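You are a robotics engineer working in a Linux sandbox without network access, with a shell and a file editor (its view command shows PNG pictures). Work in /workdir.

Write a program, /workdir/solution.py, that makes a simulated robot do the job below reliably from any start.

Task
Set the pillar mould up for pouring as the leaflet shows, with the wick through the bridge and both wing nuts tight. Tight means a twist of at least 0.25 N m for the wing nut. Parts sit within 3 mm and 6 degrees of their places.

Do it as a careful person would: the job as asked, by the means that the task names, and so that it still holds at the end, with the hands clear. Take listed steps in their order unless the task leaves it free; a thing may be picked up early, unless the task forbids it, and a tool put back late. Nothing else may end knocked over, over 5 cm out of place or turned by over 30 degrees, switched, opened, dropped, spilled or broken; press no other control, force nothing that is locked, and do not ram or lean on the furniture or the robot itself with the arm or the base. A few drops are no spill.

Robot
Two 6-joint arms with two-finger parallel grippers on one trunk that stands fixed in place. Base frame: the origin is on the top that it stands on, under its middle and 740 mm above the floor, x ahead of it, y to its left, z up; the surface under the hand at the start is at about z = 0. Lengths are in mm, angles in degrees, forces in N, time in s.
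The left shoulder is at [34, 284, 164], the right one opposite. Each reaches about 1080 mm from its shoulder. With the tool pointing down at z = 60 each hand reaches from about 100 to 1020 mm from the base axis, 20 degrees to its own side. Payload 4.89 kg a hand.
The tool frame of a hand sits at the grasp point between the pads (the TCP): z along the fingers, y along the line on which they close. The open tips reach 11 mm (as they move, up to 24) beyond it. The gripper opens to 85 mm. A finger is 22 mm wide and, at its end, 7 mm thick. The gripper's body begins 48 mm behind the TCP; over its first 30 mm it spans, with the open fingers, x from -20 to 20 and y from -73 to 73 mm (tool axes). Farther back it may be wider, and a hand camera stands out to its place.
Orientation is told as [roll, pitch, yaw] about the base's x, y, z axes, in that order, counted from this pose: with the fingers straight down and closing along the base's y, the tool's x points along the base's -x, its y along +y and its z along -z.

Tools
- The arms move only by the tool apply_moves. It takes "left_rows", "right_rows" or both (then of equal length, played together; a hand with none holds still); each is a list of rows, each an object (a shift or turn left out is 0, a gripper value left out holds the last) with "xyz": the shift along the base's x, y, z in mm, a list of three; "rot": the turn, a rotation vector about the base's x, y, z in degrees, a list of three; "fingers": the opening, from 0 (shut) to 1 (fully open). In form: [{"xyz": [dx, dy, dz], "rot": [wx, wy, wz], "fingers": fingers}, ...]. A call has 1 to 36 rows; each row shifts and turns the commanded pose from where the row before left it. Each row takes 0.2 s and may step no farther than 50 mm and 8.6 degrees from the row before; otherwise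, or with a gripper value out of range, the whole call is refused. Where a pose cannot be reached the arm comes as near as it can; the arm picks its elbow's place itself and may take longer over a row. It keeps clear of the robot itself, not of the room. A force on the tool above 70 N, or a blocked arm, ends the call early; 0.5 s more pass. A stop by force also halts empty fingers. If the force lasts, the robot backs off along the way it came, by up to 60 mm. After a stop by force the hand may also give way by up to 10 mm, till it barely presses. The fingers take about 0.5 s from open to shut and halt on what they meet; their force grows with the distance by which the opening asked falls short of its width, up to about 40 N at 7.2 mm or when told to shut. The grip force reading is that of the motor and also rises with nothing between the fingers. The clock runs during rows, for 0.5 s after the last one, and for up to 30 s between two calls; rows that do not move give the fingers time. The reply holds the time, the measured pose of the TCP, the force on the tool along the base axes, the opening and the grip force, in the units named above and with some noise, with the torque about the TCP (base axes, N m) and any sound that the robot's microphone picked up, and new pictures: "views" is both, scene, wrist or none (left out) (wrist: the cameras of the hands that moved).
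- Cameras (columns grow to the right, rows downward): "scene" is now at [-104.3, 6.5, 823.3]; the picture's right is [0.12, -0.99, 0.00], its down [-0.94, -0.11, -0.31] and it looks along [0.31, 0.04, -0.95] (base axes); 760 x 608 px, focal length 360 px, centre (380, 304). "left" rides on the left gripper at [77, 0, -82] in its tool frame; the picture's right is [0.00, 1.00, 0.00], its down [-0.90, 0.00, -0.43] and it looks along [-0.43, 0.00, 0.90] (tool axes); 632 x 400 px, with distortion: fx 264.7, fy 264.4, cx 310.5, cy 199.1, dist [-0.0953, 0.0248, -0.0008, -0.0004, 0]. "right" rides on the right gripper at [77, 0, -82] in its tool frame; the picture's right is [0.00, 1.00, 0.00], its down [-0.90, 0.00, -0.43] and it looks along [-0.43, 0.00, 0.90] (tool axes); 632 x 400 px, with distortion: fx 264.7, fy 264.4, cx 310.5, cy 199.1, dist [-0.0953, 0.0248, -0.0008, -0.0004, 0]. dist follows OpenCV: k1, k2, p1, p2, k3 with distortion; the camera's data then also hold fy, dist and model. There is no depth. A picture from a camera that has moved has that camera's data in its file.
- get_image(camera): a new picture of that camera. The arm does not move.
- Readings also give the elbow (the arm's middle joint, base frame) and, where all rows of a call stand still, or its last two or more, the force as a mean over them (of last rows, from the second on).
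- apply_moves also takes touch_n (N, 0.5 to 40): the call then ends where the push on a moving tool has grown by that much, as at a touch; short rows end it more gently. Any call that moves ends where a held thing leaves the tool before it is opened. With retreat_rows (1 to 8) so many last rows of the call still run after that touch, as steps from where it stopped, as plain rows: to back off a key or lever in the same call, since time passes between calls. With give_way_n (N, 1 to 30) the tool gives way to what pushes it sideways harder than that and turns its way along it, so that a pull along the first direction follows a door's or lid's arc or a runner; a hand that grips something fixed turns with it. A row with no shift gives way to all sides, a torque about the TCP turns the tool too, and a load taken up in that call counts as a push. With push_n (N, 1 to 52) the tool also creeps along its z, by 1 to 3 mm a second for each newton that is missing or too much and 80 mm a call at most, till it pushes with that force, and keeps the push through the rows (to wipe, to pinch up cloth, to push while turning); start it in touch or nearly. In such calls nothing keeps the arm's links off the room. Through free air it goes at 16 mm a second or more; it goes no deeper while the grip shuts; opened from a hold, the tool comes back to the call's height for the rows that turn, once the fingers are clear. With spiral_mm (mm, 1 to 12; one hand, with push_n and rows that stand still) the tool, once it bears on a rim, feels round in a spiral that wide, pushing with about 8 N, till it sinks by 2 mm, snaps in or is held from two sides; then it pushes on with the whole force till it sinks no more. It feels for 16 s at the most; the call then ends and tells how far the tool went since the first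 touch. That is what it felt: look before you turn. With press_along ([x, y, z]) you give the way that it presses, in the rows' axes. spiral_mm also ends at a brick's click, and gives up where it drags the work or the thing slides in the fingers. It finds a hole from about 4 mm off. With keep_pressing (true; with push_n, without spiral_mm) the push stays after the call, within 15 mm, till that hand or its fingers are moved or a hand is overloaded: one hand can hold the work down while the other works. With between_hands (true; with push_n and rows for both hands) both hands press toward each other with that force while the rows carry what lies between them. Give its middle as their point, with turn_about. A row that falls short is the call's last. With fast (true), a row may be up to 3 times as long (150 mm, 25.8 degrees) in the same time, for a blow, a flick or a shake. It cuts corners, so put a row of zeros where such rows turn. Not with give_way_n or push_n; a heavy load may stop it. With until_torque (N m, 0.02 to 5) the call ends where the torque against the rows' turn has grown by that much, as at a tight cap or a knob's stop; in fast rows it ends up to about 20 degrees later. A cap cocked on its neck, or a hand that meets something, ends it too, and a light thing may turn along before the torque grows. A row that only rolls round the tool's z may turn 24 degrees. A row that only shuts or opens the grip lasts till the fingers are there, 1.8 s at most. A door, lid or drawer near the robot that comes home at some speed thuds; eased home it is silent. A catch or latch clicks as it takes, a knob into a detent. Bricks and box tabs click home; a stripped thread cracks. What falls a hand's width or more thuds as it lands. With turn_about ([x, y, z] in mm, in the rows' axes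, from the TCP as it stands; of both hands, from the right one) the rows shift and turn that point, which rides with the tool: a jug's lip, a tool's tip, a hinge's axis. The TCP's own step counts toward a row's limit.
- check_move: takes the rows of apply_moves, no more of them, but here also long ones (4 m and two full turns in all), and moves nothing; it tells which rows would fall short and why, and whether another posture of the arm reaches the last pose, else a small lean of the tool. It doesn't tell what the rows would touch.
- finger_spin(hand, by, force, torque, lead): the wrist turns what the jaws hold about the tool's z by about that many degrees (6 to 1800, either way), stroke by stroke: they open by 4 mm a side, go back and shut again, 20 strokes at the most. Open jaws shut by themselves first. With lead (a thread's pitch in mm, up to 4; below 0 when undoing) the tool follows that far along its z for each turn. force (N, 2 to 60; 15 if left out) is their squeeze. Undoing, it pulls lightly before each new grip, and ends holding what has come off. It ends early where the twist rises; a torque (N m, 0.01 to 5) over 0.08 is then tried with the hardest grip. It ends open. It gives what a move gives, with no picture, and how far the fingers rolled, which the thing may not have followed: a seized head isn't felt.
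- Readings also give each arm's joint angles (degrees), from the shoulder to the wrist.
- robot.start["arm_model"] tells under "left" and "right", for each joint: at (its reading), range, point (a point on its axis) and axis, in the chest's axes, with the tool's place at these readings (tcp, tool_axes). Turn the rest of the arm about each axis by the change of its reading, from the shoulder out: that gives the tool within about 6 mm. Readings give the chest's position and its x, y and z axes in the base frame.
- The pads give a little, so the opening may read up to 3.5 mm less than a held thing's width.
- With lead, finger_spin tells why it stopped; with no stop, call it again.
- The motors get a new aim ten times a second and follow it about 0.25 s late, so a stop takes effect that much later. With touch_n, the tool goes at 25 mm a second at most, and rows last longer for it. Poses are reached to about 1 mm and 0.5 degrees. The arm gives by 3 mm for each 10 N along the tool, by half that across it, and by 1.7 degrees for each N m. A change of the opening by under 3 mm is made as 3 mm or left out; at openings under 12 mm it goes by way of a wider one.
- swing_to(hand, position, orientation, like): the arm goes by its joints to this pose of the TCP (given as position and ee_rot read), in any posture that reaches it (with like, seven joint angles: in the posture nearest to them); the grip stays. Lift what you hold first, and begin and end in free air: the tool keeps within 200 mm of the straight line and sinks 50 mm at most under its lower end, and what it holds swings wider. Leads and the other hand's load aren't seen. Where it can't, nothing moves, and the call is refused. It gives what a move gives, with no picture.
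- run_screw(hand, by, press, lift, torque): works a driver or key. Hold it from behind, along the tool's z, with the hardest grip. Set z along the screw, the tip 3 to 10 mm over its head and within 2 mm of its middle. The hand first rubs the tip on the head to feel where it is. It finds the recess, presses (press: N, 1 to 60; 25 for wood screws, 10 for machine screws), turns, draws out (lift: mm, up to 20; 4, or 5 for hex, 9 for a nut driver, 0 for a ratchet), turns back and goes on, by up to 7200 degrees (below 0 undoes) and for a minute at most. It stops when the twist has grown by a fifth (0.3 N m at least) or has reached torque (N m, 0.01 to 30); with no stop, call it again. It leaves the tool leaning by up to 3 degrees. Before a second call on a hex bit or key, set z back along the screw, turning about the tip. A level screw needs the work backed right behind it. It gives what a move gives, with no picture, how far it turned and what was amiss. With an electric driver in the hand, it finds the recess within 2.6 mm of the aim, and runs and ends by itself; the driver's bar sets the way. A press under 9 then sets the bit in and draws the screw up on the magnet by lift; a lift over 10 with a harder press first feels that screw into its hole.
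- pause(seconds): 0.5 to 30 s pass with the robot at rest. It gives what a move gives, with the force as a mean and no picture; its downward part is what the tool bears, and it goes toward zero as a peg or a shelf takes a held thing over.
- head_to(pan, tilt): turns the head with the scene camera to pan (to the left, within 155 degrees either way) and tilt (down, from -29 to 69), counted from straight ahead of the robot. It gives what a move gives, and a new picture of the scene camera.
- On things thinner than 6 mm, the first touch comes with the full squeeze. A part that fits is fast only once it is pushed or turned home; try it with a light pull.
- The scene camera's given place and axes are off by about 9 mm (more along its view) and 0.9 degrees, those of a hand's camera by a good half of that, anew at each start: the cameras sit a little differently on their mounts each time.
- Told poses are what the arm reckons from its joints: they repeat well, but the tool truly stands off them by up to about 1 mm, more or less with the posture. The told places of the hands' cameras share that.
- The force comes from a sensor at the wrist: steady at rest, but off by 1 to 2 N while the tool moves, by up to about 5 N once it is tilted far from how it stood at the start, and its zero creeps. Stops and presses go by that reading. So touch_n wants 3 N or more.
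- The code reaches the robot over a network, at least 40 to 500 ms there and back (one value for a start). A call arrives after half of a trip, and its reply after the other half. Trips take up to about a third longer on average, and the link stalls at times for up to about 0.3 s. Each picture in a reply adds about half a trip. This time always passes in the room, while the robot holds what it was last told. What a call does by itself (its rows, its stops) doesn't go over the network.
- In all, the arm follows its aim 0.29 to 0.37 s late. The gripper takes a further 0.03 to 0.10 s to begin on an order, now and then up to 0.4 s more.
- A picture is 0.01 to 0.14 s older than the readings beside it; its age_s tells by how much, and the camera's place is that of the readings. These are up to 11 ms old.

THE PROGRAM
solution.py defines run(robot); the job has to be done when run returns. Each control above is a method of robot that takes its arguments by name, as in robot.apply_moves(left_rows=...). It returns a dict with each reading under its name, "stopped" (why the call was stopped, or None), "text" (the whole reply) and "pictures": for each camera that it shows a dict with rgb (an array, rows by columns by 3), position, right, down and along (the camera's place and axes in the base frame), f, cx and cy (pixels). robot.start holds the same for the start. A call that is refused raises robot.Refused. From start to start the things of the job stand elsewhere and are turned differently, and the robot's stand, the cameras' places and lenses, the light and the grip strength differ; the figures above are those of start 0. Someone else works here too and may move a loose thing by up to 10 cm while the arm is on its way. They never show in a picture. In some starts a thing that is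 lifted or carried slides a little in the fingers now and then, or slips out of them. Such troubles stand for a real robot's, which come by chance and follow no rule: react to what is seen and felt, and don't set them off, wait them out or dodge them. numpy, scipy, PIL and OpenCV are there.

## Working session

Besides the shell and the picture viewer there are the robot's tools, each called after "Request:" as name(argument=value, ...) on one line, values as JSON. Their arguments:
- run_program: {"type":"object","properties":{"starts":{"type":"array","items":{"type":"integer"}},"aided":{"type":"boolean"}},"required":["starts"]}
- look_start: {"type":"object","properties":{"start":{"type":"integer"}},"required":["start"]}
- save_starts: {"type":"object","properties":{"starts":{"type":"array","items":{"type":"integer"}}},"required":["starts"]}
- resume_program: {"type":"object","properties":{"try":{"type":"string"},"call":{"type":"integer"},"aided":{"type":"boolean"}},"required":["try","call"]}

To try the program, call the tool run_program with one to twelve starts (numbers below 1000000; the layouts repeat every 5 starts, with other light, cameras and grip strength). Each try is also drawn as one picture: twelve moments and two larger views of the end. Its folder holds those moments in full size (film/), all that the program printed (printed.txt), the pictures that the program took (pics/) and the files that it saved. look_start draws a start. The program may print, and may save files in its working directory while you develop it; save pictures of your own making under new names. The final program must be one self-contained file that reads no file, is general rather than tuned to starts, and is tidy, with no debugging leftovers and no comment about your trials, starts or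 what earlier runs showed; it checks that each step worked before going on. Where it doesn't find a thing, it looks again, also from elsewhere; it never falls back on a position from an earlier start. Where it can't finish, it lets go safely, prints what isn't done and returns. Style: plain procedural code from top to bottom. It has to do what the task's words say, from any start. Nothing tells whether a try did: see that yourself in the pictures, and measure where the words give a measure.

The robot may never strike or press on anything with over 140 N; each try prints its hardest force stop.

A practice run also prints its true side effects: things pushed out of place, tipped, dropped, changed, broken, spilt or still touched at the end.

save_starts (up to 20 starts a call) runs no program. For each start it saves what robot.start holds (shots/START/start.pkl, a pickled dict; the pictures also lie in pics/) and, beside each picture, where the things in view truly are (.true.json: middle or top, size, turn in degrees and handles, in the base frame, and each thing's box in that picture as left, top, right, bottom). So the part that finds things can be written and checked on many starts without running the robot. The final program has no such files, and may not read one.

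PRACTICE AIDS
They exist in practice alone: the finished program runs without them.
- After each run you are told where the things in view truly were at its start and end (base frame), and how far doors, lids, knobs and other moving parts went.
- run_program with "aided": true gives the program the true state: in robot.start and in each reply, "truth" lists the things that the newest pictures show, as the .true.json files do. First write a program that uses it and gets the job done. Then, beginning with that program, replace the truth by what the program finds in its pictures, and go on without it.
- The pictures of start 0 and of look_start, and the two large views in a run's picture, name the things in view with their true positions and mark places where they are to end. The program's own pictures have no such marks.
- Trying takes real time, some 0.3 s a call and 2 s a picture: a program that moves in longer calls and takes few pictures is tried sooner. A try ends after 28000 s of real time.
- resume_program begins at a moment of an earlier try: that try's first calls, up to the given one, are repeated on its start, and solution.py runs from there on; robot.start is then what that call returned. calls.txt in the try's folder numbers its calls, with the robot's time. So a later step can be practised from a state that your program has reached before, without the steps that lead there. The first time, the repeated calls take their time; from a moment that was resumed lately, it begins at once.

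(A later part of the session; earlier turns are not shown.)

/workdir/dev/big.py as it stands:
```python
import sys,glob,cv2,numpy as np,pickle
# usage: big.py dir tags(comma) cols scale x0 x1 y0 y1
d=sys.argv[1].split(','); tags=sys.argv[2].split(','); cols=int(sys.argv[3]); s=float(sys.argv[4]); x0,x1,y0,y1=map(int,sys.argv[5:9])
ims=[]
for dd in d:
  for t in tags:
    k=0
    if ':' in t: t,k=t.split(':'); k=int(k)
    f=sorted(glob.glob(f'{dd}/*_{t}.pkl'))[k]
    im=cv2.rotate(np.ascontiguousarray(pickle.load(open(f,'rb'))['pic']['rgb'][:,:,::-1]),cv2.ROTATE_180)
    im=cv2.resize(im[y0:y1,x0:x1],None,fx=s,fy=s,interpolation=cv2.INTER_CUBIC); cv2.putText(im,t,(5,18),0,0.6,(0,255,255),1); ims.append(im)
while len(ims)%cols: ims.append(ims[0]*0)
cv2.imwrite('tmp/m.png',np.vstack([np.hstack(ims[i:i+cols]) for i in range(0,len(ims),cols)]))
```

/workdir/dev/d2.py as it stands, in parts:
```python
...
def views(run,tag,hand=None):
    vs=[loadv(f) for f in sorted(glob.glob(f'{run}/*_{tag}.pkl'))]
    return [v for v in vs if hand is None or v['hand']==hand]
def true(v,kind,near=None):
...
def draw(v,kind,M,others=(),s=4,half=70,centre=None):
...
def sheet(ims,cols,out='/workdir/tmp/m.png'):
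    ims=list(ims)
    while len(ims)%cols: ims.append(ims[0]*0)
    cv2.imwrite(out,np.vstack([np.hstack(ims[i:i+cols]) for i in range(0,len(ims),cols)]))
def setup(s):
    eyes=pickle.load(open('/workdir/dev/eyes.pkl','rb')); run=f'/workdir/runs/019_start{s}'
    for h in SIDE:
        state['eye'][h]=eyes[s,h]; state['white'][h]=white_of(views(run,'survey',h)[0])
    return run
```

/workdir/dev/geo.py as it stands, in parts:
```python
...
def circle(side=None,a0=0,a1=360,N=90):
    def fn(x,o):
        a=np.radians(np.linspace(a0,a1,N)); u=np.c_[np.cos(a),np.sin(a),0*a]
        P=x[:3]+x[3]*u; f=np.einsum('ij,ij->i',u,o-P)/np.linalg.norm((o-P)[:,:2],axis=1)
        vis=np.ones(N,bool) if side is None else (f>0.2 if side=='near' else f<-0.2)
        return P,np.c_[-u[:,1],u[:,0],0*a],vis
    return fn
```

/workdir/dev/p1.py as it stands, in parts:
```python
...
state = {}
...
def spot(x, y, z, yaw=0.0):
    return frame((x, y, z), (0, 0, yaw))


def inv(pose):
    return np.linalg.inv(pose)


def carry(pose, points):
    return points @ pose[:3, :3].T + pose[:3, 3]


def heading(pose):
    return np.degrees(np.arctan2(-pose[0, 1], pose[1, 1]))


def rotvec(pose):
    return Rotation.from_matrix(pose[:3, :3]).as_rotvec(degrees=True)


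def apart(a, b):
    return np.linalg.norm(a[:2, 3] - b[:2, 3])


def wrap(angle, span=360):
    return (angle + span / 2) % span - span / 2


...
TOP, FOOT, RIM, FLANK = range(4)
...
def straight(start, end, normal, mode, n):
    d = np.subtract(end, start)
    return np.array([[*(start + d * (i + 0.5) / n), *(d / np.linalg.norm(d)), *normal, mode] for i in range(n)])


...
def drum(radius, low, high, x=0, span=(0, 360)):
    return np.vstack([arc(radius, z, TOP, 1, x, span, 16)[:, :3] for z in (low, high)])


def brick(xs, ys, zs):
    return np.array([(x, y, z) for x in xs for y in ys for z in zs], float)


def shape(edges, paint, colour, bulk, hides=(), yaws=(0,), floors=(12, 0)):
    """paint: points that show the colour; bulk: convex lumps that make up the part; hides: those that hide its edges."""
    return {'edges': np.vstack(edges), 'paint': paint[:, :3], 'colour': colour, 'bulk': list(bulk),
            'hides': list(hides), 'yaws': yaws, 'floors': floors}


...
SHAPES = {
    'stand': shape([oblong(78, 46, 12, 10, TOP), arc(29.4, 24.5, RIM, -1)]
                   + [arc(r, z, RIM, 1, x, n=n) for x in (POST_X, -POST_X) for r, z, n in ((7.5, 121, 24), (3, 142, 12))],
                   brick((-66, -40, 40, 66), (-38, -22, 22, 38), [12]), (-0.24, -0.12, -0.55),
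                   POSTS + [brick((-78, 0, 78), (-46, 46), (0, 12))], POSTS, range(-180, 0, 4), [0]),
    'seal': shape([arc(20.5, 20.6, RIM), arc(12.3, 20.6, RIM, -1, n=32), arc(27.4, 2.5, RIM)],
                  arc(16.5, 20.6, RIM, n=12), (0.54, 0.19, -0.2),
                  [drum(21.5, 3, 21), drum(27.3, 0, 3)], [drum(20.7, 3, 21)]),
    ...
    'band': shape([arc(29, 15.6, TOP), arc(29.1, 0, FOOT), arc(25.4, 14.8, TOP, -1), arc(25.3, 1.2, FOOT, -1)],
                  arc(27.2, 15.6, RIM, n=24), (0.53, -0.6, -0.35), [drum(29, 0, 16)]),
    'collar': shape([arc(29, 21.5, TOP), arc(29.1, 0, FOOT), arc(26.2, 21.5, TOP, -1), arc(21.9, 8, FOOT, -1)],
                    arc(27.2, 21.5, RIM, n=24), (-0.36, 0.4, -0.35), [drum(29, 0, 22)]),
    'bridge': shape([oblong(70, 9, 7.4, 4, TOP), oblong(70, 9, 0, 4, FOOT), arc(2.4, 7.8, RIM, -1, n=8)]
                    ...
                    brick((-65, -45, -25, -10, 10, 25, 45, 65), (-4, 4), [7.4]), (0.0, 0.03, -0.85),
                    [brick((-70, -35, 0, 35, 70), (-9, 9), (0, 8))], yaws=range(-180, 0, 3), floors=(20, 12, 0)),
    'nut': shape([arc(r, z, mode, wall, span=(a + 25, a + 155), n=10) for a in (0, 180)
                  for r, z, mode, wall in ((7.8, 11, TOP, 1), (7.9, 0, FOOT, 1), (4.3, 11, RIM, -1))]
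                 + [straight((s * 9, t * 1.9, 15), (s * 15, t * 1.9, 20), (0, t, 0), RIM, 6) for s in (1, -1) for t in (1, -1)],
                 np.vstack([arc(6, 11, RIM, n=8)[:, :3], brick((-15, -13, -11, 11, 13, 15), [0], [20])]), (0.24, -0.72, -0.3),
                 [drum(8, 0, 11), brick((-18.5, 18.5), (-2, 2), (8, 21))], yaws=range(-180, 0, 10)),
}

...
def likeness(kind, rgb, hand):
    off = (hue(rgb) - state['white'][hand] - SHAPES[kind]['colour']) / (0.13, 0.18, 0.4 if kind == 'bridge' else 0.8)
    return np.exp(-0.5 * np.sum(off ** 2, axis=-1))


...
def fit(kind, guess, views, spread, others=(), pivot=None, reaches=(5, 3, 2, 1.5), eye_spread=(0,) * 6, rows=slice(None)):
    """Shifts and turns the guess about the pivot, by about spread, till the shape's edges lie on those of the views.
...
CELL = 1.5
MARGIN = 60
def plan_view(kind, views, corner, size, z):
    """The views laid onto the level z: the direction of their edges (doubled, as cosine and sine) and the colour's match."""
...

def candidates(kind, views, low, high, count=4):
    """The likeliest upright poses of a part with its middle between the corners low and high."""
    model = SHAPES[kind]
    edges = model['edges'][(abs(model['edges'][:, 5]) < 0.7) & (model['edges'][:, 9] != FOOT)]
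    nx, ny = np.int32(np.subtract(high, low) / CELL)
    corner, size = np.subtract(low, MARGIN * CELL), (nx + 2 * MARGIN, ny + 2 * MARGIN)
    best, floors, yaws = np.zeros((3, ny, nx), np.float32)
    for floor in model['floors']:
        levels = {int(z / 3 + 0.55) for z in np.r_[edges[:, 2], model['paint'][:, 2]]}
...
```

```bash
cd /workdir/dev; python - <<'E'
s=open('p1.py').read()
s=s.replace("""                 + [straight((s * 9, t * 1.9, 15), (s * 15, t * 1.9, 20), (0, t, 0), RIM, 6) for s in (1, -1) for t in (1, -1)],""",
"""                 + [straight((s * a[0], t * 1.9, a[1]), (s * b[0], t * 1.9, b[1]), (0, t, 0), RIM, 4)
                    for s in (1, -1) for t in (1, -1) for a, b in (((8.5, 12.5), (10, 18.5)), ((10.5, 19.5), (16, 20)))],""")
s=s.replace("brick((-70, -35, 0, 35, 70), (-9, 9), (0, 8))","brick(range(-70, 71, 14), (-9, 9), (0, 8))")
open('p1.py','w').write(s)
E
cat > t8.py <<'E'
from d2 import *
ims=[]
SP={'seal':(2,0.5,2,0,3,0),'wick':(2,0.5,2,0.5,2,0),'shell':(1,0.5,2,0,2,3),'band':(2,0.5,2,0,3,0),'collar':(2,0.5,2,0,3,0),'bridge':(2,0.5,2,0,3,1),'nut':(1.5,0.5,1.5,0,3,10)}
ZG={'seal':36,'wick':117,'shell':106,'band':30,'collar':26,'bridge':25.5,'nut':26.5}
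for kind in SP:
  for s in (1,2,3,4):
    run=setup(s)
    for at,*vs in zip(*[views(run,kind+'_'+t) for t in ('at','hover','over')]):
        M0=true(at,kind)[0]; yawed=len(SHAPES[kind]['yaws'])>1
        M,q=fit(kind,M0,[at],(3,3,0,0,0,5*yawed)); X=inv(at['pose'])@M
        if not yawed: X[:3,:3]=np.eye(3)
        line='%s %d at %s q%.2f'%(kind,s,X[:3,3],q)
        for v in vs:
            H=v['pose']; piv=H@spot(X[0,3],X[1,3],-15); sp=np.array(SP[kind],float)
            A,qa=fit(kind,H@X,[v],sp*[1,1,0,0,0,1],pivot=piv); B,qb=fit(kind,H@X,[v],sp,pivot=piv)
            f=lambda M:np.r_[(inv(H)@M)[:3,3]-X[:3,3],rotvec(inv(H)@M@inv(X))]
            line+=' | %s %.2f %s %.2f'%(f(A)[[0,1,5]].round(1),qa,f(B)[[0,2,4]].round(1),qb)
            if s==2 and v is vs[1]: ims.append(draw(v,kind,B,s=3 if kind!='bridge' else 1.5,half=75 if kind!='bridge' else 150))
        print(line)
sheet(ims,5)
E
python t8.py
```

```text
seal 1 at [  0.1    0.62 -36.5 ] q0.75 | [-1.1 -1.8  0. ] 0.35 [ 2.1 -3.6 -0.5] 0.47 | [-1.2 -0.1 -0. ] 0.28 [ 3.6 -5.4 -1.7] 0.54
seal 2 at [ -1.07  -0.81 -36.  ] q0.69 | [-1.6  0.1  0. ] 0.36 [ 2.9 -5.1 -1.3] 0.55 | [-1.1 -0.1 -0. ] 0.48 [-1.8  0.9  0.5] 0.53
seal 3 at [ -0.01  -1.27 -35.76] q0.70 | [-1.3  1.1  0. ] 0.37 [ 1.6 -3.6  0.2] 0.59 | [-1.1  0.7 -0. ] 0.44 [ 1.  -2.7  0.6] 0.52
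seal 4 at [  0.9   -0.57 -36.  ] q0.71 | [-0.6  1.  -0. ] 0.34 [-0.1 -0.7  1.4] 0.39 | [-0.1  0.2  0. ] 0.42 [-0.1 -0.2  0.7] 0.44
wick 1 at [  -0.4    -1.43 -117.69] q0.84 | [0.5 1.3 0. ] 0.78 [ 0.1  1.1 -0.6] 0.80 | [-0.1  1.2  0. ] 0.84 [ 0.2 -0.7  0.1] 0.84
wick 2 at [  -0.06   -1.35 -117.79] q0.78 | [-0.2  1.7 -0. ] 0.73 [-0.2  0.1  0.1] 0.69 | [-0.1  1.3 -0. ] 0.89 [-0.8  1.9 -0.1] 0.89
wick 3 at [   1.22   -1.43 -116.56] q0.84 | [-0.2  1.7  0. ] 0.85 [-0.1 -0.4  0.2] 0.70 | [-0.3  1.7  0. ] 0.87 [-1.1  1.8  0.1] 0.83
wick 4 at [   1.65   -1.11 -117.1 ] q0.83 | [-0.1  1.6  0. ] 0.71 [-0.2  0.5 -0.2] 0.64 | [-0.1  1.4  0. ] 0.89 [-0.9  2.1 -0. ] 0.87
shell 1 at [   0.07   21.54 -105.29] q0.92 | [ 0.1  0.6 -0.1] 0.68 [ 0.3 -0.2 -0.1] 0.70 | [-0.2  0.6 -0.3] 0.78 [-0.2  0.3 -0.1] 0.78
shell 1 at [  -0.1    21.33 -105.7 ] q0.89 | [ 0.3  0.5 -1. ] 0.73 [ 0.3  0.4 -0.2] 0.69 | [ 0.4  0.3 -1.1] 0.80 [ 0.5 -0.2  0. ] 0.76
shell 2 at [  -0.79   20.02 -105.3 ] q0.89 | [ 1.1  2.1 -2.1] 0.62 [-0.   1.5  0.2] 0.66 | [ 1.3  1.5 -3.9] 0.59 [-0.3  3.1 -0.1] 0.66
shell 2 at [  -0.32   20.8  -106.16] q0.83 | [ 0.8  1.  -0.3] 0.56 [0.1 0.7 0.3] 0.52 | [ 0.8  0.9 -0.9] 0.61 [0.  1.5 0.1] 0.54
shell 3 at [  -0.47   22.43 -105.74] q0.91 | [ 0.3 -0.6 -0.2] 0.72 [ 0.6 -0.  -0.2] 0.72 | [ 0.2 -0.7  0.2] 0.64 [ 0.3  0.8 -0.3] 0.65
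shell 3 at [  -0.48   21.62 -105.96] q0.86 | [ 1.9  0.5 -4.4] 0.38 [ 2.   1.8 -0.8] 0.36 | [-0.4  0.3 -1.4] 0.56 [-0.5  0.3 -0. ] 0.55
shell 4 at [   0.47   23.34 -105.82] q0.90 | [-0.3 -0.8 -0.2] 0.66 [-0.  -0.7  0.1] 0.64 | [-0.1 -0.6 -0.1] 0.58 [ 0.3 -1.   0.1] 0.60
shell 4 at [   1.78   21.2  -106.73] q0.88 | [ 1.  -0.1 -0.6] 0.33 [ 1.8  0.8 -0.7] 0.35 | [ 1.1  0.4 -0.8] 0.32 [-3.2 -0.   2.2] 0.46
band 1 at [ -0.49  -0.98 -30.1 ] q0.62 | [-0.4  0.8 -0. ] 0.79 [ 0.2 -0.8 -0.6] 0.79 | [-0.   0.8 -0. ] 0.75 [ 0.3 -0.4 -0.8] 0.77
band 2 at [  0.44  -1.2  -29.89] q0.73 | [-0.2  0.3  0. ] 0.64 [-0.1 -0.1 -1. ] 0.68 | [0.  1.1 0. ] 0.68 [ 0.3 -0.4 -1. ] 0.71
band 3 at [  0.89   0.76 -29.5 ] q0.72 | [ 0.4 -0.6 -0. ] 0.69 [ 0.4 -0.  -0.6] 0.76 | [ 0.1 -0.9 -0. ] 0.70 [ 0.   0.2 -0.5] 0.73
band 4 at [  0.15  -0.85 -30.19] q0.67 | [ 0.1  0.3 -0. ] 0.68 [ 0.1  0.  -0.9] 0.69 | [-0.1  0.3  0. ] 0.71 [-0.  -0.1 -0.5] 0.69
collar 1 at [ -0.17  -0.99 -26.3 ] q0.64 | [-0.5  0.8  0. ] 0.72 [-0.4 -0.3  0.4] 0.74 | [-0.3  0.8  0. ] 0.75 [-0.1 -0.3  0.4] 0.77
collar 2 at [  0.71  -1.45 -25.39] q0.74 | [-0.9  0.8 -0. ] 0.79 [-0.8 -0.2  0.1] 0.80 | [-0.7  1.   0. ] 0.81 [-0.8  0.   0.1] 0.81
collar 3 at [  0.24   0.66 -26.3 ] q0.72 | [-0.2 -0.7 -0. ] 0.78 [-0.3  0.   0.1] 0.78 | [-0.4 -0.8 -0. ] 0.71 [-0.3 -0.2  0.3] 0.70
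collar 4 at [ -0.07  -0.91 -26.4 ] q0.70 | [-0.1  0.8  0. ] 0.71 [-0.4  0.4 -0. ] 0.71 | [-0.1  0.6 -0. ] 0.70 [-0.2  0.2 -0.1] 0.71
bridge 1 at [ -0.37  -0.6  -25.4 ] q0.66 | [-0.1  0.3 -0.1] 0.73 [ 0.7 -0.9 -0.3] 0.75 | [-0.   0.5 -0.1] 0.66 [ 0.9 -1.  -0.2] 0.76
bridge 2 at [ -0.17  -1.96 -26.11] q0.73 | [ 0.1  1.8 -0.1] 0.78 [ 0.2 -0.4 -0.1] 0.75 | [ 0.1  1.6 -0.1] 0.77 [ 0.1 -0.2 -0.1] 0.76
bridge 3 at [  0.41   0.23 -25.1 ] q0.72 | [-0.2 -0.2 -0.3] 0.69 [ 0.9 -1.2 -0.4] 0.69 | [-0.  -0.3 -0.3] 0.68 [ 0.9 -1.1 -0.1] 0.75
bridge 4 at [  0.04  -1.52 -25.6 ] q0.70 | [0.3 1.5 0.1] 0.61 [ 0.5 -0.7 -0.7] 0.61 | [0.2 0.9 0.1] 0.66 [ 0.4 -0.8 -0.6] 0.70
nut 1 at [ -0.72  -0.41 -26.8 ] q0.55 | [0.5 0.3 0.5] 0.46 [ 0.9 -0.3 -1.3] 0.42 | [-0.3  0.2  0.4] 0.45 [ 0.5 -0.7 -1.6] 0.42
nut 1 at [ -1.63  -0.82 -25.91] q0.46 | [ 0.9  0.6 -0.2] 0.40 [ 1.5 -0.6 -1.3] 0.38 | [ 0.6  0.7 -0.1] 0.38 [ 0.8 -0.1 -1.5] 0.38
nut 2 at [  2.16  -1.38 -26.42] q0.47 | [-2.2 -1.1  2.2] 0.18 [-1.7 -0.2 -1.5] 0.18 | [-1.1 -1.2  0.4] 0.23 [-0.8  0.1 -3.8] 0.24
nut 2 at [  0.45  -0.97 -26.3 ] q0.56 | [0.6 0.9 0.1] 0.47 [ 1.6 -1.  -1.7] 0.43 | [0.6 0.7 0.3] 0.47 [ 1.2 -0.5 -1.3] 0.46
nut 3 at [  0.16   1.48 -26.8 ] q0.56 | [ 0.6 -1.2 -0.8] 0.41 [ 1.2 -0.7 -0.4] 0.41 | [ 0.4 -1.4  1.6] 0.34 [ 1.2 -0.8 -1.3] 0.32
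nut 3 at [ -0.19   1.4  -26.  ] q0.50 | [ 1.6 -0.3 -7.8] 0.14 [ 2.1  0.4 -3.7] 0.16 | [ 0.8 -0.2 -8.1] 0.16 [ 1.7  0.1 -4. ] 0.15
nut 4 at [ -0.24  -1.08 -26.2 ] q0.64 | [ 0.8  1.2 -1.7] 0.39 [ 0.9 -0.1  0.1] 0.38 | [ 0.5  1.3 -1.6] 0.37 [0.5 0.  0. ] 0.37
nut 4 at [ -0.44  -1.72 -27.3 ] q0.46 | [-0.4  0.7  9. ] 0.17 [ 2.   1.  -4.6] 0.17 | [0.4 1.6 0.2] 0.33 [ 0.3  0.5 -1.2] 0.38
```

View /workdir/tmp/m.png

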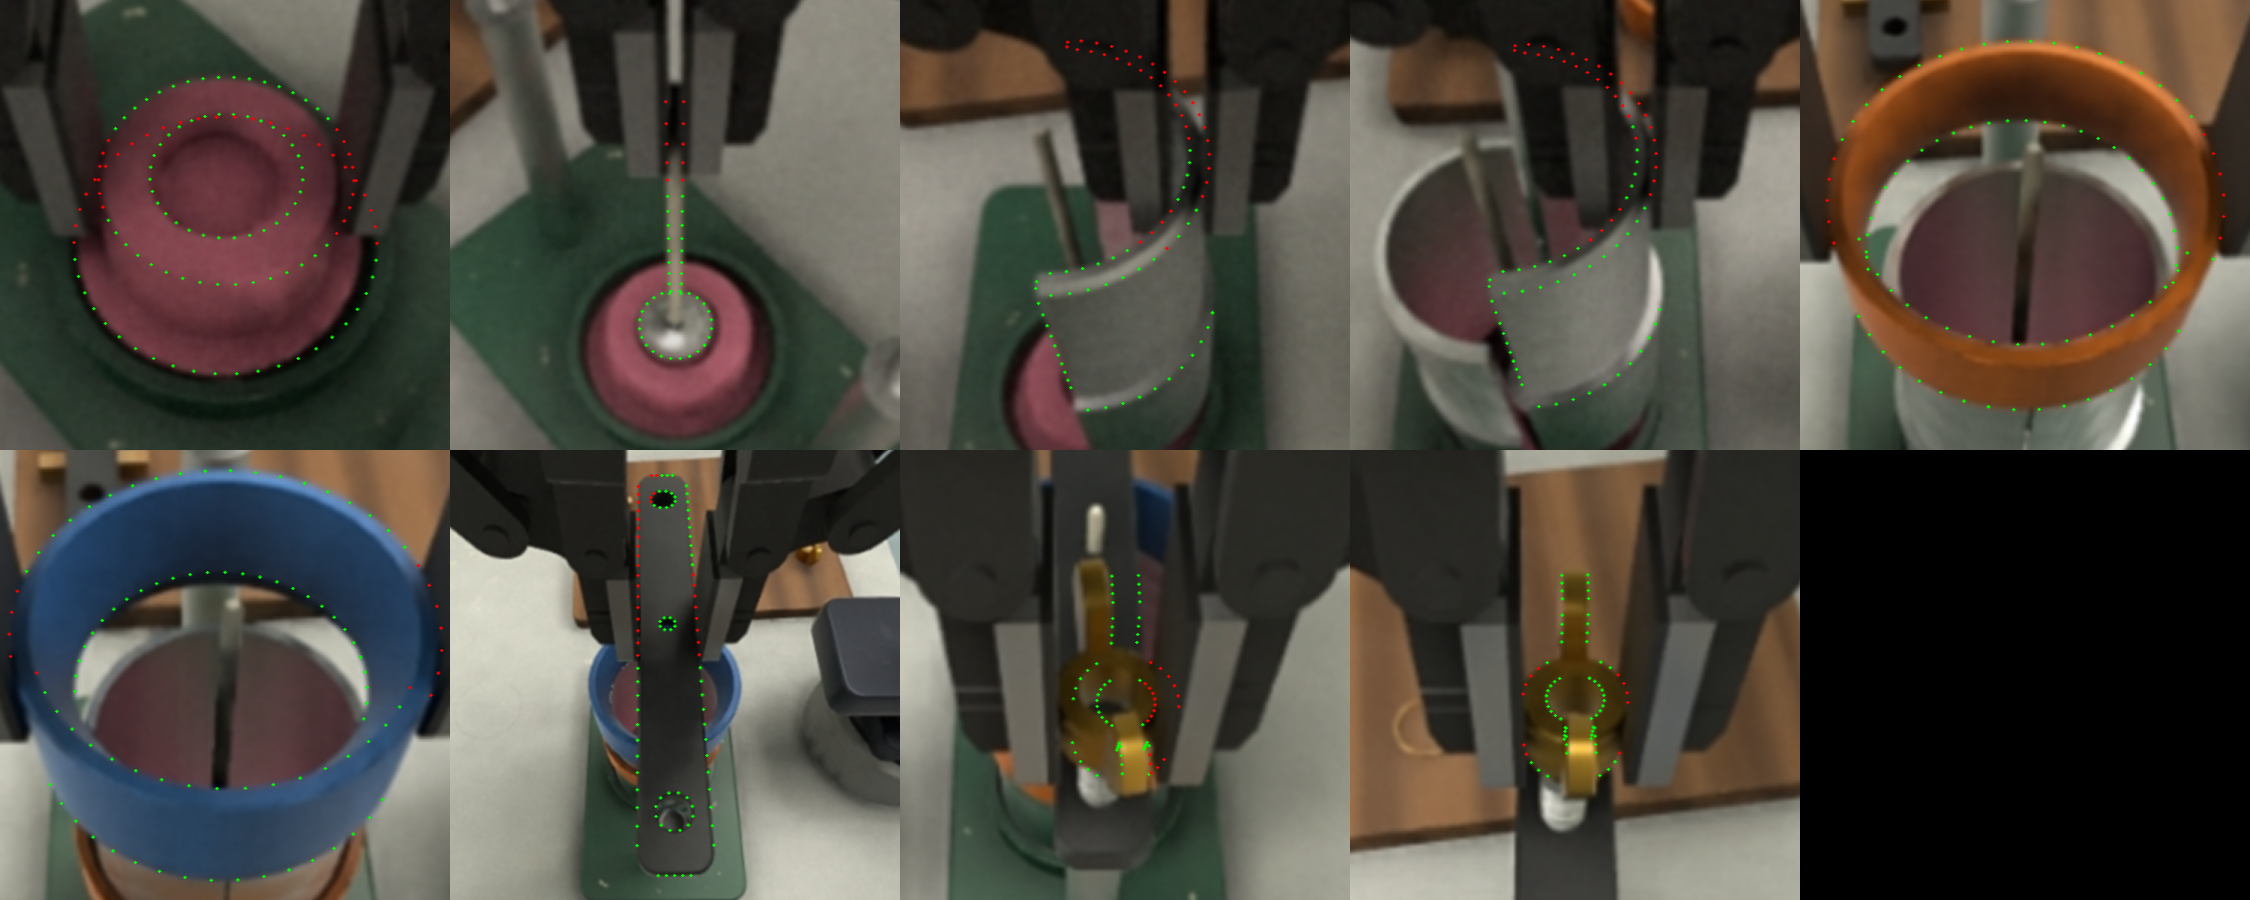

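```bash
cd /workdir/dev; cat > t9.py <<'E'
from d2 import *
res={}
for s in (1,2,3,4):
    run=setup(s)
    for at,*vs in zip(*[views(run,'seal_'+t) for t in ('at','hover','over')]):
        M,q=fit('seal',true(at,'seal')[0],[at],(3,3,0,0,0,0)); X=inv(at['pose'])@M; X[:3,:3]=np.eye(3); X[1,3]=0
        for v in vs:
            for sx in (1,1.02,1.04,1.06):
                for sy in (0.92,0.94,0.96,0.98):
                    A,q=fit('seal',v['pose']@X@np.diag([sx,sy,1,1]),[v],(2,0.5,0,0,0,0),pivot=v['pose'],reaches=(3,2,1.5))
                    res.setdefault((sx,sy),[]).append([q,*((inv(v['pose'])@A)[:2,3]-X[:2,3])])
for k,v in res.items(): print(k,np.mean(v,0),np.std(v,0))
E
python t9.py
```

```text
(1, 0.92) [ 0.56 -1.08  0.13] [0.08 0.45 0.29]
(1, 0.94) [ 0.6  -1.03  0.14] [0.06 0.42 0.32]
(1, 0.96) [ 0.51 -0.96 -0.04] [0.06 0.43 0.38]
(1, 0.98) [ 0.43 -1.03 -0.27] [0.05 0.43 0.48]
(1.02, 0.92) [ 0.52 -1.05  0.15] [0.07 0.35 0.27]
(1.02, 0.94) [ 0.52 -0.82  0.16] [0.08 0.26 0.27]
(1.02, 0.96) [ 0.42 -0.7  -0.03] [0.06 0.32 0.37]
(1.02, 0.98) [ 0.36 -0.74 -0.1 ] [0.06 0.3  0.54]
(1.04, 0.92) [ 0.44 -0.64  0.12] [0.05 0.31 0.23]
(1.04, 0.94) [ 0.44 -0.39  0.15] [0.04 0.26 0.27]
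(1.04, 0.96) [ 0.39 -0.19  0.12] [0.06 0.27 0.32]
(1.04, 0.98) [ 0.32 -0.09 -0.07] [0.04 0.3  0.41]
(1.06, 0.92) [ 0.38 -0.29  0.11] [0.05 0.33 0.23]
(1.06, 0.94) [ 0.42 -0.01  0.17] [0.05 0.31 0.28]
(1.06, 0.96) [0.39 0.25 0.16] [0.05 0.28 0.32]
(1.06, 0.98) [0.3  0.45 0.07] [0.05 0.26 0.33]
```

```bash
cd /workdir; for s in 1 2 3 4; do grep -A9 "^seal" runs/019_start$s/printed.txt | cut -c1-150; done; python dev/big.py runs/019_start1,runs/019_start2 seal_at,seal_grip,seal_up,seal_down 4 4 260 380 105 235
```

```text
seal [175. 294.  12.] -110.0 yaw 125 lean 0
   grip [-0.3  0.9 37.4] yaw 124.8 tilt 0 w 40.5 z 49
   up [-0.39  0.19 37.3 ] yaw 125.3 tilt 0 w 40.5 z 77
   hover [-0.05  1.36 37.1 ] yaw 124.7 tilt 0 w 40.5 z 191
   over [ 0.14  0.56 37.5 ] yaw 124.9 tilt 0 w 40.5 z 66
   down 4 1.5 [-0.4  0.5  0.7] stopped in row 17 (right hand): the force on the tool change
   down [-0.73  0.8  37.5 ] yaw 124.9 tilt 0 w 40.5 z 51
DONE seal [201.0, 7.0, 25.0] -154.0 0 [14.0, 35.0] stand [201.0, 7.0, 71.0] -57.0
wick [147. 215.  12.] -110.0 yaw 90 lean 0
   grip [  0.21  -0.22 117.7 ] yaw 160.2 tilt 0 w 2.9 z 130
seal [ 89. 267.  12.] -81.0 yaw 125 lean 0
   grip [ 0.25  1.46 36.9 ] yaw 154.2 tilt 0 w 40.9 z 49
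   up [ 0.59  1.17 37.41] yaw 153.7 tilt 1 w 40.9 z 77
   hover [ 2.31  1.75 37.  ] yaw 154.0 tilt 0 w 40.9 z 192
   over [ 1.83  1.22 36.89] yaw 154.0 tilt 0 w 40.9 z 66
correct [ 2.  1. -0.]
   down 4 0.6 [ 0.3 -0.5  0.8] stopped in row 19 (right hand): the force on the tool change
   down [ 2.4   1.18 36.59] yaw 154.0 tilt 0 w 40.9 z 51
DONE seal [148.0, 25.0, 25.0] -158.0 0 [14.0, 35.0] stand [148.0, 25.0, 71.0] -90.0
wick [102. 184.  12.] -81.0 yaw 90 lean 0
seal [162. 298.  12.] -100.0 yaw 125 lean 0
   grip [-0.78  0.65 36.97] yaw 134.3 tilt 0 w 40.8 z 49
   up [-0.31  1.15 36.97] yaw 134.8 tilt 0 w 40.4 z 77
   hover [ 0.15  0.49 37.17] yaw 135.0 tilt 0 w 40.4 z 191
   over [ 0.33  0.22 37.67] yaw 135.0 tilt 0 w 40.4 z 67
   down 4 1.4 [ 0.2 -0.5  0.6] stopped in row 17 (right hand): the force on the tool change
   down [-0.15 -0.1  37.37] yaw 135.0 tilt 0 w 40.4 z 51
DONE seal [152.0, 19.0, 25.0] -175.0 0 [14.0, 35.0] stand [152.0, 19.0, 71.0] -88.0
wick [147. 216.  12.] -100.0 yaw 90 lean 0
   grip [ -0.9   -0.05 116.57] yaw 170.1 tilt 0 w 2.8 z 129
seal [151. 292.  12.] -103.0 yaw 125 lean 0
   grip [-1.02  0.86 36.49] yaw 132.0 tilt 0 w 40.8 z 48
   up [-0.91  0.84 36.9 ] yaw 132.0 tilt 0 w 40.8 z 78
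   hover [ 0.34 -0.57 36.  ] yaw 132.6 tilt 0 w 40.8 z 192
   over [-0.02 -0.06 36.5 ] yaw 132.6 tilt 1 w 40.8 z 66
   down 4 0.4 [0.2 0.8 1.3] stopped in row 19 (right hand): the force on the tool change
   down [ 0.22 -0.48 36.4 ] yaw 132.6 tilt 0 w 40.8 z 50
DONE seal [143.0, 19.0, 25.0] -179.0 0 [14.0, 35.0] stand [143.0, 19.0, 71.0] -90.0
wick [132. 210.  12.] -103.0 yaw 90 lean 0
   grip [ -0.3    0.29 116.4 ] yaw 167.7 tilt 0 w 2.8 z 128
```

View /workdir/tmp/m.png

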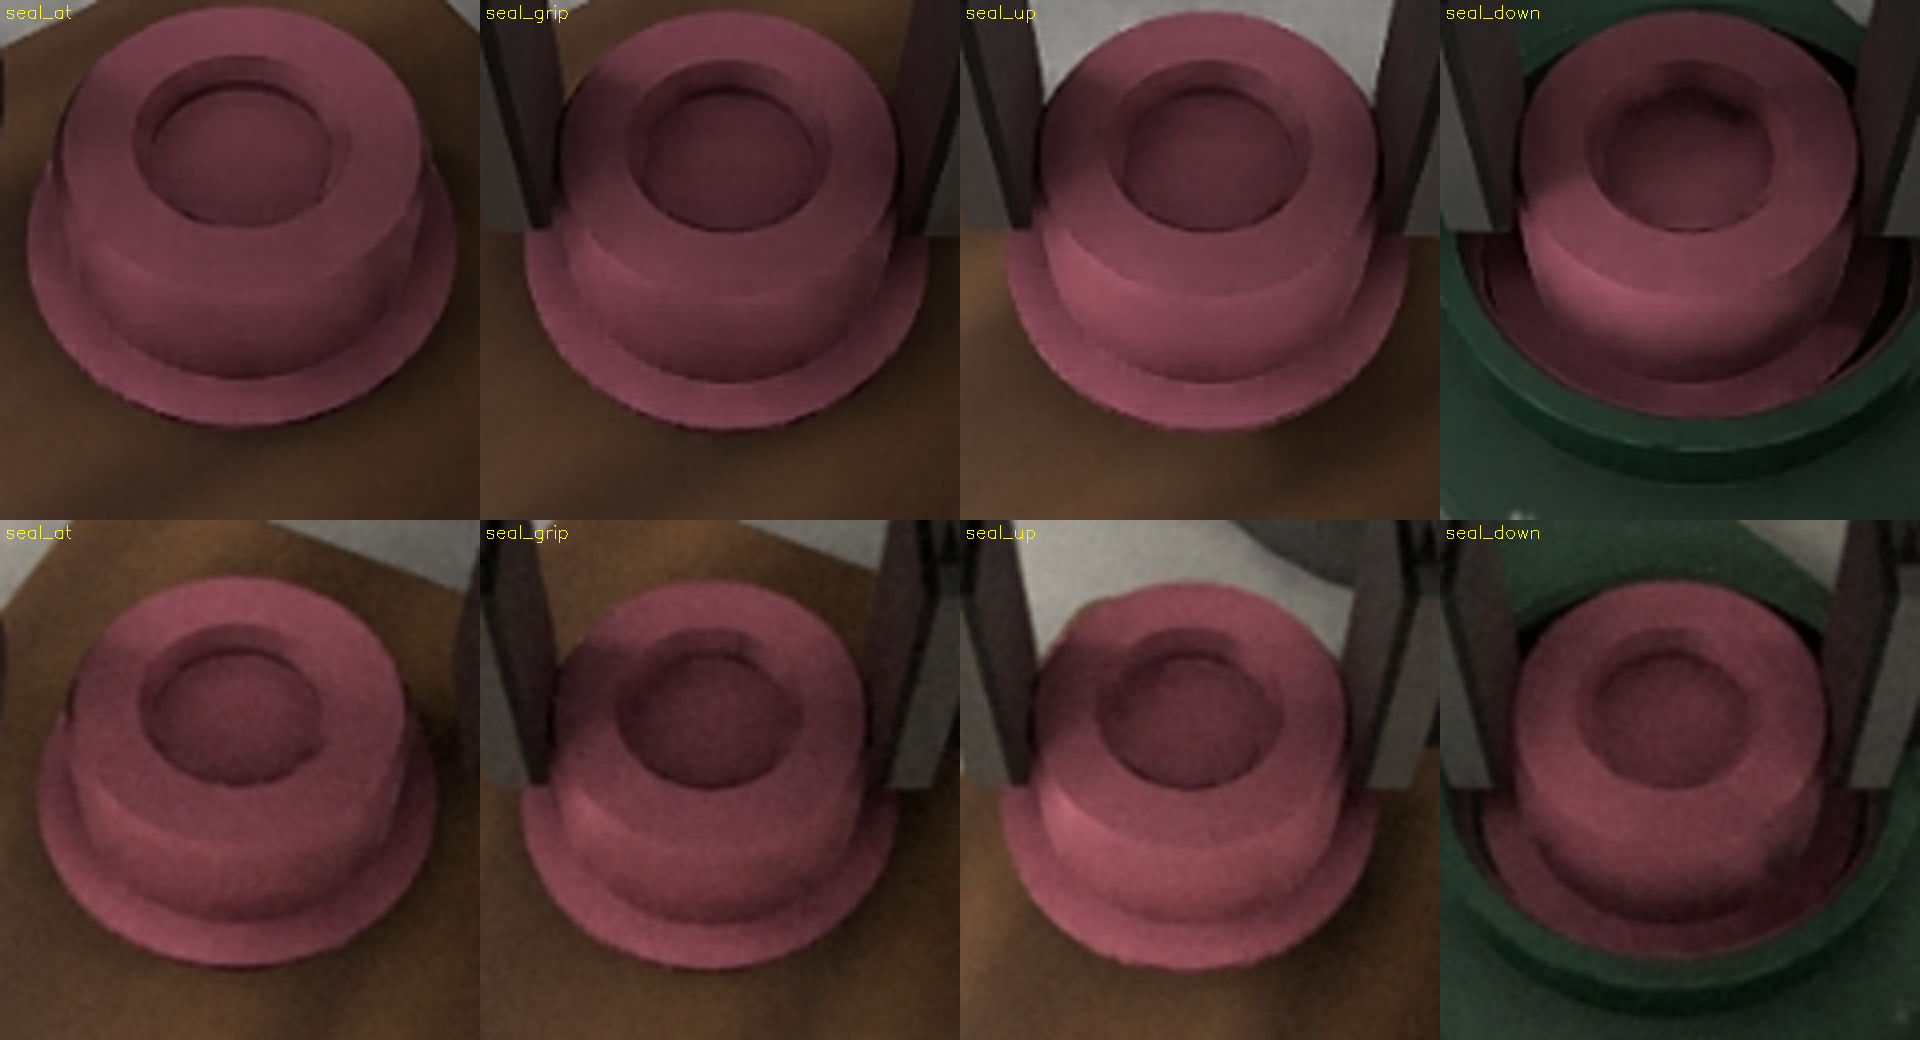

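```bash
cd /workdir/dev; python - <<'E'
s=open('p1.py').read()
i=s.index('def candidates(')
s=s[:i]+'''def candidates(kind, views, low, high, floor):
    """The likeliest poses of a part that stands on this floor with its middle between the corners low and high."""
    model = SHAPES[kind]
    edges = model['edges'][(abs(model['edges'][:, 5]) < 0.7) & (model['edges'][:, 9] != FOOT)]
    edges = edges[::1 + len(edges) // 64]
    nx, ny = np.int32(np.subtract(high, low) / CELL)
    corner, size = np.subtract(low, MARGIN * CELL), (nx + 2 * MARGIN, ny + 2 * MARGIN)
    maps = {}

    def under(point):
        level = round(point[2] / 3)
        if level not in maps:
            maps[level] = plan_view(kind, views, corner, size, floor + 3 * level)
        i, j = np.int32(np.round(point[:2] / CELL)) + MARGIN
        return maps[level][:, j:j + ny, i:i + nx]

    best, yaws = np.zeros((2, ny, nx), np.float32)
    for yaw in model['yaws']:
        turned = spot(0, 0, 0, yaw)
        angles = np.float32(2 * (np.arctan2(edges[:, 4], edges[:, 3]) + np.radians(yaw + 90)))
        layers = [under(point) for point in carry(turned, edges[:, :3])]
        score = sum(np.cos(a) * layer[0] + np.sin(a) * layer[1] for a, layer in zip(angles, layers)) / len(edges)
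        score *= sum(under(point)[2] for point in carry(turned, model['paint'])) / len(model['paint'])
        yaws[score > best] = yaw
        best = np.maximum(best, score)
    poses = []
    while best.max() > 0.08 and len(poses) < 4:
        j, i = np.unravel_index(np.argmax(best), best.shape)
        poses.append(spot(low[0] + CELL * i, low[1] + CELL * j, floor, yaws[j, i]))
        cv2.circle(best, (int(i), int(j)), 12, 0, -1)
    return poses


def level_spread(kind, shift, rise=0):
    return shift, shift, rise, 0, 0, 2 * shift * (len(SHAPES[kind]['yaws']) > 1)


def find(kind, views, low, high, others=()):
    """The upright parts of a kind that the views show between the corners low and high, the clearest first."""
    fits = [fit(kind, guess, views, level_spread(kind, 4), others, reaches=(4, 2.5, 1.5))
            for floor in SHAPES[kind]['floors'] for guess in candidates(kind, views, low, high, floor)]
    found = []
    for pose, merit in sorted(fits, key=lambda pair: -pair[1]):
        if merit > SHAPES[kind]['enough'] and all(apart(pose, other) > 25 for other in found):
            found.append(pose)
    return found
'''
s=s.replace("def shape(edges, paint, colour, bulk, hides=(), yaws=(0,), floors=(12, 0)):","def shape(edges, paint, colour, bulk, hides=(), yaws=(0,), floors=(12, 0), leeway=(0.13, 0.18, 0.8), enough=0.45):")
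s=s.replace("'hides': list(hides), 'yaws': yaws, 'floors': floors}","'hides': list(hides), 'yaws': yaws, 'floors': floors, 'leeway': leeway, 'enough': enough}")
s=s.replace("/ (0.13, 0.18, 0.4 if kind == 'bridge' else 0.8)","/ SHAPES[kind]['leeway']")
s=s.replace("yaws=range(-180, 0, 3), floors=(20, 12, 0))","yaws=range(-180, 0, 4), floors=(20, 12, 0),\n                    leeway=(0.13, 0.18, 0.45))")
s=s.replace("(0.24, -0.72, -0.3),","(0.2, -0.68, -0.3),").replace("yaws=range(-180, 0, 10)),\n}","yaws=range(-180, 0, 10),\n                 leeway=(0.15, 0.27, 1.2), enough=0.33),\n}")
s=s.replace("(0.53, -0.6, -0.35), [drum(29, 0, 16)])","(0.5, -0.55, -0.35), [drum(29, 0, 16)], leeway=(0.15, 0.22, 1.0))")
s=s.replace("(-0.36, 0.4, -0.35), [drum(29, 0, 22)])","(-0.32, 0.36, -0.35), [drum(29, 0, 22)], leeway=(0.2, 0.2, 1.0))")
s=s.replace("(0.54, 0.19, -0.2),","(0.52, 0.19, -0.2),")
open('p1.py','w').write(s)
E
cat > t5.py <<'E'
from d2 import *
for s in (1,2,3,4):
    run=setup(s)
    for h,kinds in (('right',('seal','wick','shell')),('left',('band','collar','bridge','nut'))):
        sv=views(run,'survey',h)
        for kind in kinds:
          far=views(run,kind+'_far')[0]; T=true(far,kind)[0]
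          for vs,(lo,hi) in ((sv[1:2],((-30,-100),(330,420)) if h=='right' else ((-30,-420),(330,100))),([sv[1],far],(T[:2,3]-30,T[:2,3]+30))):
            t0=time.time(); out=[]
            for floor in SHAPES[kind]['floors']:
              for M in candidates(kind,vs,lo,hi,floor):
                F,q=fit(kind,M,vs,level_spread(kind,4),reaches=(4,2.5,1.5))
                T_=true(vs[0],kind,F)[0]; e=apart(T_,F)
                out.append((q,'%s%.2f z%d'%('*' if e<8 else ' ',q,F[2,3])+(' (%.2f,%.2f) e%.1f y%.0f'%(*state['dbg'][:2],e,wrap(heading(F)-heading(T_),360 if kind=='shell' else 180)*(len(SHAPES[kind]['yaws'])>1)) if e<8 else '')))
            print(s,kind,len(vs),'%.1fs'%(time.time()-t0),' |'.join(o[1] for o in sorted(out)[::-1][:5]))
E
python t5.py
```

```text
1 seal 1 0.3s *0.92 z12 (0.93,0.98) e0.9 y-0 |*0.75 z0 (0.76,0.97) e3.5 y-0
1 seal 2 0.2s *0.90 z12 (0.91,0.98) e0.6 y-0 |*0.49 z0 (0.50,0.97) e3.4 y-0
1 wick 1 0.7s *0.82 z0 (0.87,0.90) e2.3 y-0 |*0.82 z12 (0.87,0.90) e0.1 y-0 | 0.18 z0 | 0.17 z0 | 0.16 z12
1 wick 2 0.3s *0.79 z12 (0.84,0.90) e0.0 y-0 |*0.78 z0 (0.83,0.90) e2.7 y-0
1 shell 1 1.3s *0.86 z12 (0.88,0.98) e0.2 y2 |*0.84 z0 (0.85,0.98) e4.8 y4 |*0.79 z12 (0.79,0.99) e0.6 y-2 |*0.74 z0 (0.76,0.97) e6.9 y-3 | 0.40 z0
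1 shell 2 0.8s *0.88 z12 (0.89,0.98) e0.6 y1 |*0.50 z0 (0.60,0.71) e4.5 y-4 | 0.15 z0 | 0.12 z0 | 0.11 z12
1 band 1 0.2s *0.61 z12 (0.69,0.80) e0.8 y0 |*0.46 z0 (0.53,0.73) e1.2 y0
1 band 2 0.1s *0.71 z12 (0.77,0.85) e0.7 y0 |*0.37 z0 (0.47,0.61) e2.1 y0
1 collar 1 0.1s *0.88 z12 (0.94,0.89) e1.3 y0 |*0.57 z0 (0.61,0.87) e4.0 y0
1 collar 2 0.1s *0.92 z12 (0.96,0.91) e1.2 y0 |*0.45 z0 (0.51,0.75) e3.6 y0
1 bridge 1 1.7s *0.80 z20 (0.81,0.97) e1.0 y-0 |*0.67 z12 (0.68,0.97) e1.7 y-0 |*0.51 z0 (0.52,0.97) e4.0 y-0 | 0.41 z0 | 0.39 z12
1 bridge 2 0.9s *0.82 z20 (0.83,0.96) e1.2 y-0 |*0.56 z12 (0.58,0.96) e0.7 y-0 | 0.40 z12 | 0.38 z20 | 0.38 z12
1 nut 1 0.7s *0.66 z0 (0.75,0.77) e5.3 y-0 |*0.60 z12 (0.67,0.81) e1.4 y0 |*0.60 z0 (0.67,0.81) e4.1 y-0 |*0.59 z12 (0.68,0.75) e2.0 y0 | 0.21 z0
1 nut 2 0.2s *0.63 z12 (0.69,0.84) e1.2 y-0 |*0.28 z0 (0.37,0.56) e1.4 y-0
2 seal 1 0.2s *0.91 z12 (0.94,0.93) e1.7 y0 |*0.75 z0 (0.77,0.94) e2.4 y0
2 seal 2 0.2s *0.88 z12 (0.89,0.96) e1.6 y0 |*0.51 z0 (0.52,0.97) e2.1 y0
2 wick 1 0.6s *0.73 z12 (0.77,0.89) e1.2 y0 |*0.62 z0 (0.65,0.89) e0.5 y0 | 0.28 z12 | 0.27 z0 | 0.25 z0
2 wick 2 0.3s *0.75 z12 (0.80,0.89) e1.0 y0 |*0.57 z0 (0.60,0.90) e0.9 y0
2 shell 1 1.2s *0.92 z12 (0.93,0.98) e1.2 y1 |*0.81 z0 (0.83,0.96) e4.3 y11 |*0.80 z12 (0.81,0.98) e1.3 y-2 |*0.74 z0 (0.78,0.90) e5.4 y-4 | 0.45 z12
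2 shell 2 0.6s *0.93 z12 (0.94,0.98) e1.3 y0 |*0.54 z0 (0.56,0.92) e4.3 y-8 | 0.17 z0 | 0.15 z12 | 0.08 z12
2 band 1 0.2s *0.66 z12 (0.73,0.81) e1.3 y0 |*0.49 z0 (0.57,0.74) e2.7 y0
2 band 2 0.1s *0.72 z12 (0.77,0.88) e1.2 y0 |*0.33 z0 (0.43,0.60) e2.7 y0
2 collar 1 0.2s *0.84 z12 (0.90,0.86) e1.4 y0 |*0.59 z0 (0.62,0.90) e5.2 y0
2 collar 2 0.1s *0.90 z12 (0.94,0.93) e1.0 y0 |*0.50 z0 (0.55,0.81) e5.2 y0
2 bridge 1 1.8s *0.78 z20 (0.78,0.98) e2.1 y0 |*0.62 z12 (0.63,0.98) e1.6 y0 |*0.49 z0 (0.50,0.94) e2.0 y-0 | 0.43 z20 | 0.42 z20
2 bridge 2 1.0s *0.84 z20 (0.84,0.99) e2.0 y0 |*0.57 z12 (0.58,0.99) e1.9 y-0 | 0.45 z20 | 0.43 z12 | 0.43 z20
2 nut 1 0.7s *0.52 z0 (0.70,0.55) e6.1 y1 |*0.52 z12 (0.70,0.55) e1.1 y0 |*0.45 z12 (0.64,0.50) e1.3 y1 |*0.45 z0 (0.64,0.50) e5.8 y1 | 0.16 z12
2 nut 2 0.2s *0.54 z12 (0.65,0.68) e1.4 y-0 |*0.17 z0 (0.22,0.57) e4.2 y9
3 seal 1 0.3s *0.92 z12 (0.93,0.99) e0.9 y-0 |*0.70 z0 (0.70,0.99) e5.0 y-0 | 0.09 z0
3 seal 2 0.2s *0.88 z12 (0.89,0.99) e0.9 y-0 |*0.51 z0 (0.52,0.99) e5.0 y-0
3 wick 1 0.7s *0.81 z0 (0.85,0.91) e3.3 y-0 |*0.79 z12 (0.83,0.91) e1.3 y-0 | 0.32 z12 | 0.28 z0 | 0.23 z12
3 wick 2 0.2s *0.80 z0 (0.84,0.91) e3.6 y-0 |*0.79 z12 (0.83,0.91) e1.2 y-0
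3 shell 1 1.1s *0.95 z12 (0.96,0.98) e1.4 y0 |*0.84 z0 (0.85,0.99) e5.5 y1 |*0.79 z12 (0.79,0.99) e0.7 y-2 |*0.74 z0 (0.77,0.93) e7.2 y-4 | 0.33 z12
3 shell 2 0.7s *0.93 z12 (0.93,0.98) e0.8 y-0 |*0.50 z0 (0.57,0.79) e5.6 y1 | 0.19 z0 | 0.13 z12 | 0.12 z12
3 band 1 0.2s *0.80 z12 (0.82,0.95) e1.2 y-0 |*0.58 z0 (0.63,0.85) e3.8 y-0
3 band 2 0.2s *0.77 z12 (0.81,0.91) e1.2 y-0 |*0.29 z0 (0.35,0.67) e0.1 y-0 | 0.09 z0
3 collar 1 0.2s *0.85 z12 (0.89,0.92) e1.0 y-0 |*0.73 z0 (0.77,0.90) e4.3 y-0
3 collar 2 0.1s *0.88 z12 (0.91,0.93) e0.8 y-0 |*0.52 z0 (0.60,0.74) e4.4 y-0
3 bridge 1 2.1s *0.79 z20 (0.83,0.91) e1.3 y0 |*0.63 z12 (0.66,0.91) e3.7 y0 | 0.43 z0 | 0.42 z20 | 0.39 z12
3 bridge 2 1.1s *0.82 z20 (0.85,0.92) e1.0 y0 | 0.42 z20 | 0.38 z20 |*0.34 z12 (0.36,0.91) e2.6 y1 | 0.30 z0
3 nut 1 0.7s *0.53 z0 (0.65,0.66) e0.8 y0 |*0.50 z0 (0.62,0.66) e2.9 y0 |*0.49 z12 (0.61,0.65) e0.7 y0 |*0.46 z12 (0.57,0.66) e1.1 y0 | 0.18 z0
3 nut 2 0.3s *0.55 z12 (0.63,0.78) e1.2 y1 |*0.30 z0 (0.35,0.71) e5.6 y1 | 0.14 z0
4 seal 1 0.3s *0.92 z12 (0.93,0.98) e0.8 y-0 |*0.76 z0 (0.77,0.98) e5.0 y-0 | 0.10 z12
4 seal 2 0.2s *0.87 z12 (0.88,0.98) e1.0 y-0 |*0.54 z0 (0.54,0.98) e4.9 y-0
4 wick 1 0.7s *0.81 z0 (0.87,0.88) e3.7 y-0 |*0.81 z12 (0.87,0.88) e1.6 y-0 | 0.23 z12 | 0.21 z0 | 0.17 z0
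4 wick 2 0.3s *0.77 z12 (0.82,0.89) e1.9 y-0 |*0.72 z0 (0.77,0.89) e3.9 y-0
4 shell 1 1.3s *0.91 z12 (0.92,0.98) e0.9 y1 |*0.86 z0 (0.86,0.98) e4.7 y1 |*0.81 z12 (0.82,0.98) e0.4 y-2 |*0.76 z0 (0.78,0.94) e6.9 y-4 | 0.36 z12
4 shell 2 0.6s *0.92 z12 (0.93,0.97) e1.0 y1 |*0.53 z0 (0.59,0.82) e4.8 y1 | 0.19 z0 | 0.12 z12 | 0.11 z12
4 band 1 0.2s *0.62 z12 (0.73,0.72) e1.8 y0 |*0.45 z0 (0.53,0.71) e3.3 y0
4 band 2 0.1s *0.70 z12 (0.77,0.82) e1.5 y0 |*0.38 z0 (0.49,0.61) e4.2 y0
4 collar 1 0.2s *0.86 z12 (0.90,0.91) e1.1 y0 |*0.59 z0 (0.62,0.90) e5.3 y0
4 collar 2 0.1s *0.90 z12 (0.94,0.93) e0.7 y0 |*0.50 z0 (0.57,0.80) e5.2 y0
4 bridge 1 1.9s *0.77 z20 (0.77,0.99) e1.4 y0 |*0.54 z12 (0.54,0.99) e0.7 y-0 |*0.53 z0 (0.55,0.93) e2.4 y0 | 0.48 z0 | 0.44 z0
4 bridge 2 1.0s *0.83 z20 (0.83,0.99) e1.2 y0 |*0.64 z12 (0.64,0.99) e0.8 y-0 |*0.47 z0 (0.48,0.97) e0.9 y0 | 0.41 z20 | 0.41 z12
4 nut 1 0.9s *0.60 z0 (0.71,0.73) e6.8 y-0 |*0.58 z12 (0.68,0.73) e1.6 y-0 |*0.54 z12 (0.65,0.69) e0.8 y0 |*0.53 z0 (0.64,0.69) e5.3 y0 | 0.15 z0
4 nut 2 0.2s *0.61 z12 (0.69,0.79) e0.7 y0 |*0.21 z0 (0.29,0.53) e3.6 y10
```

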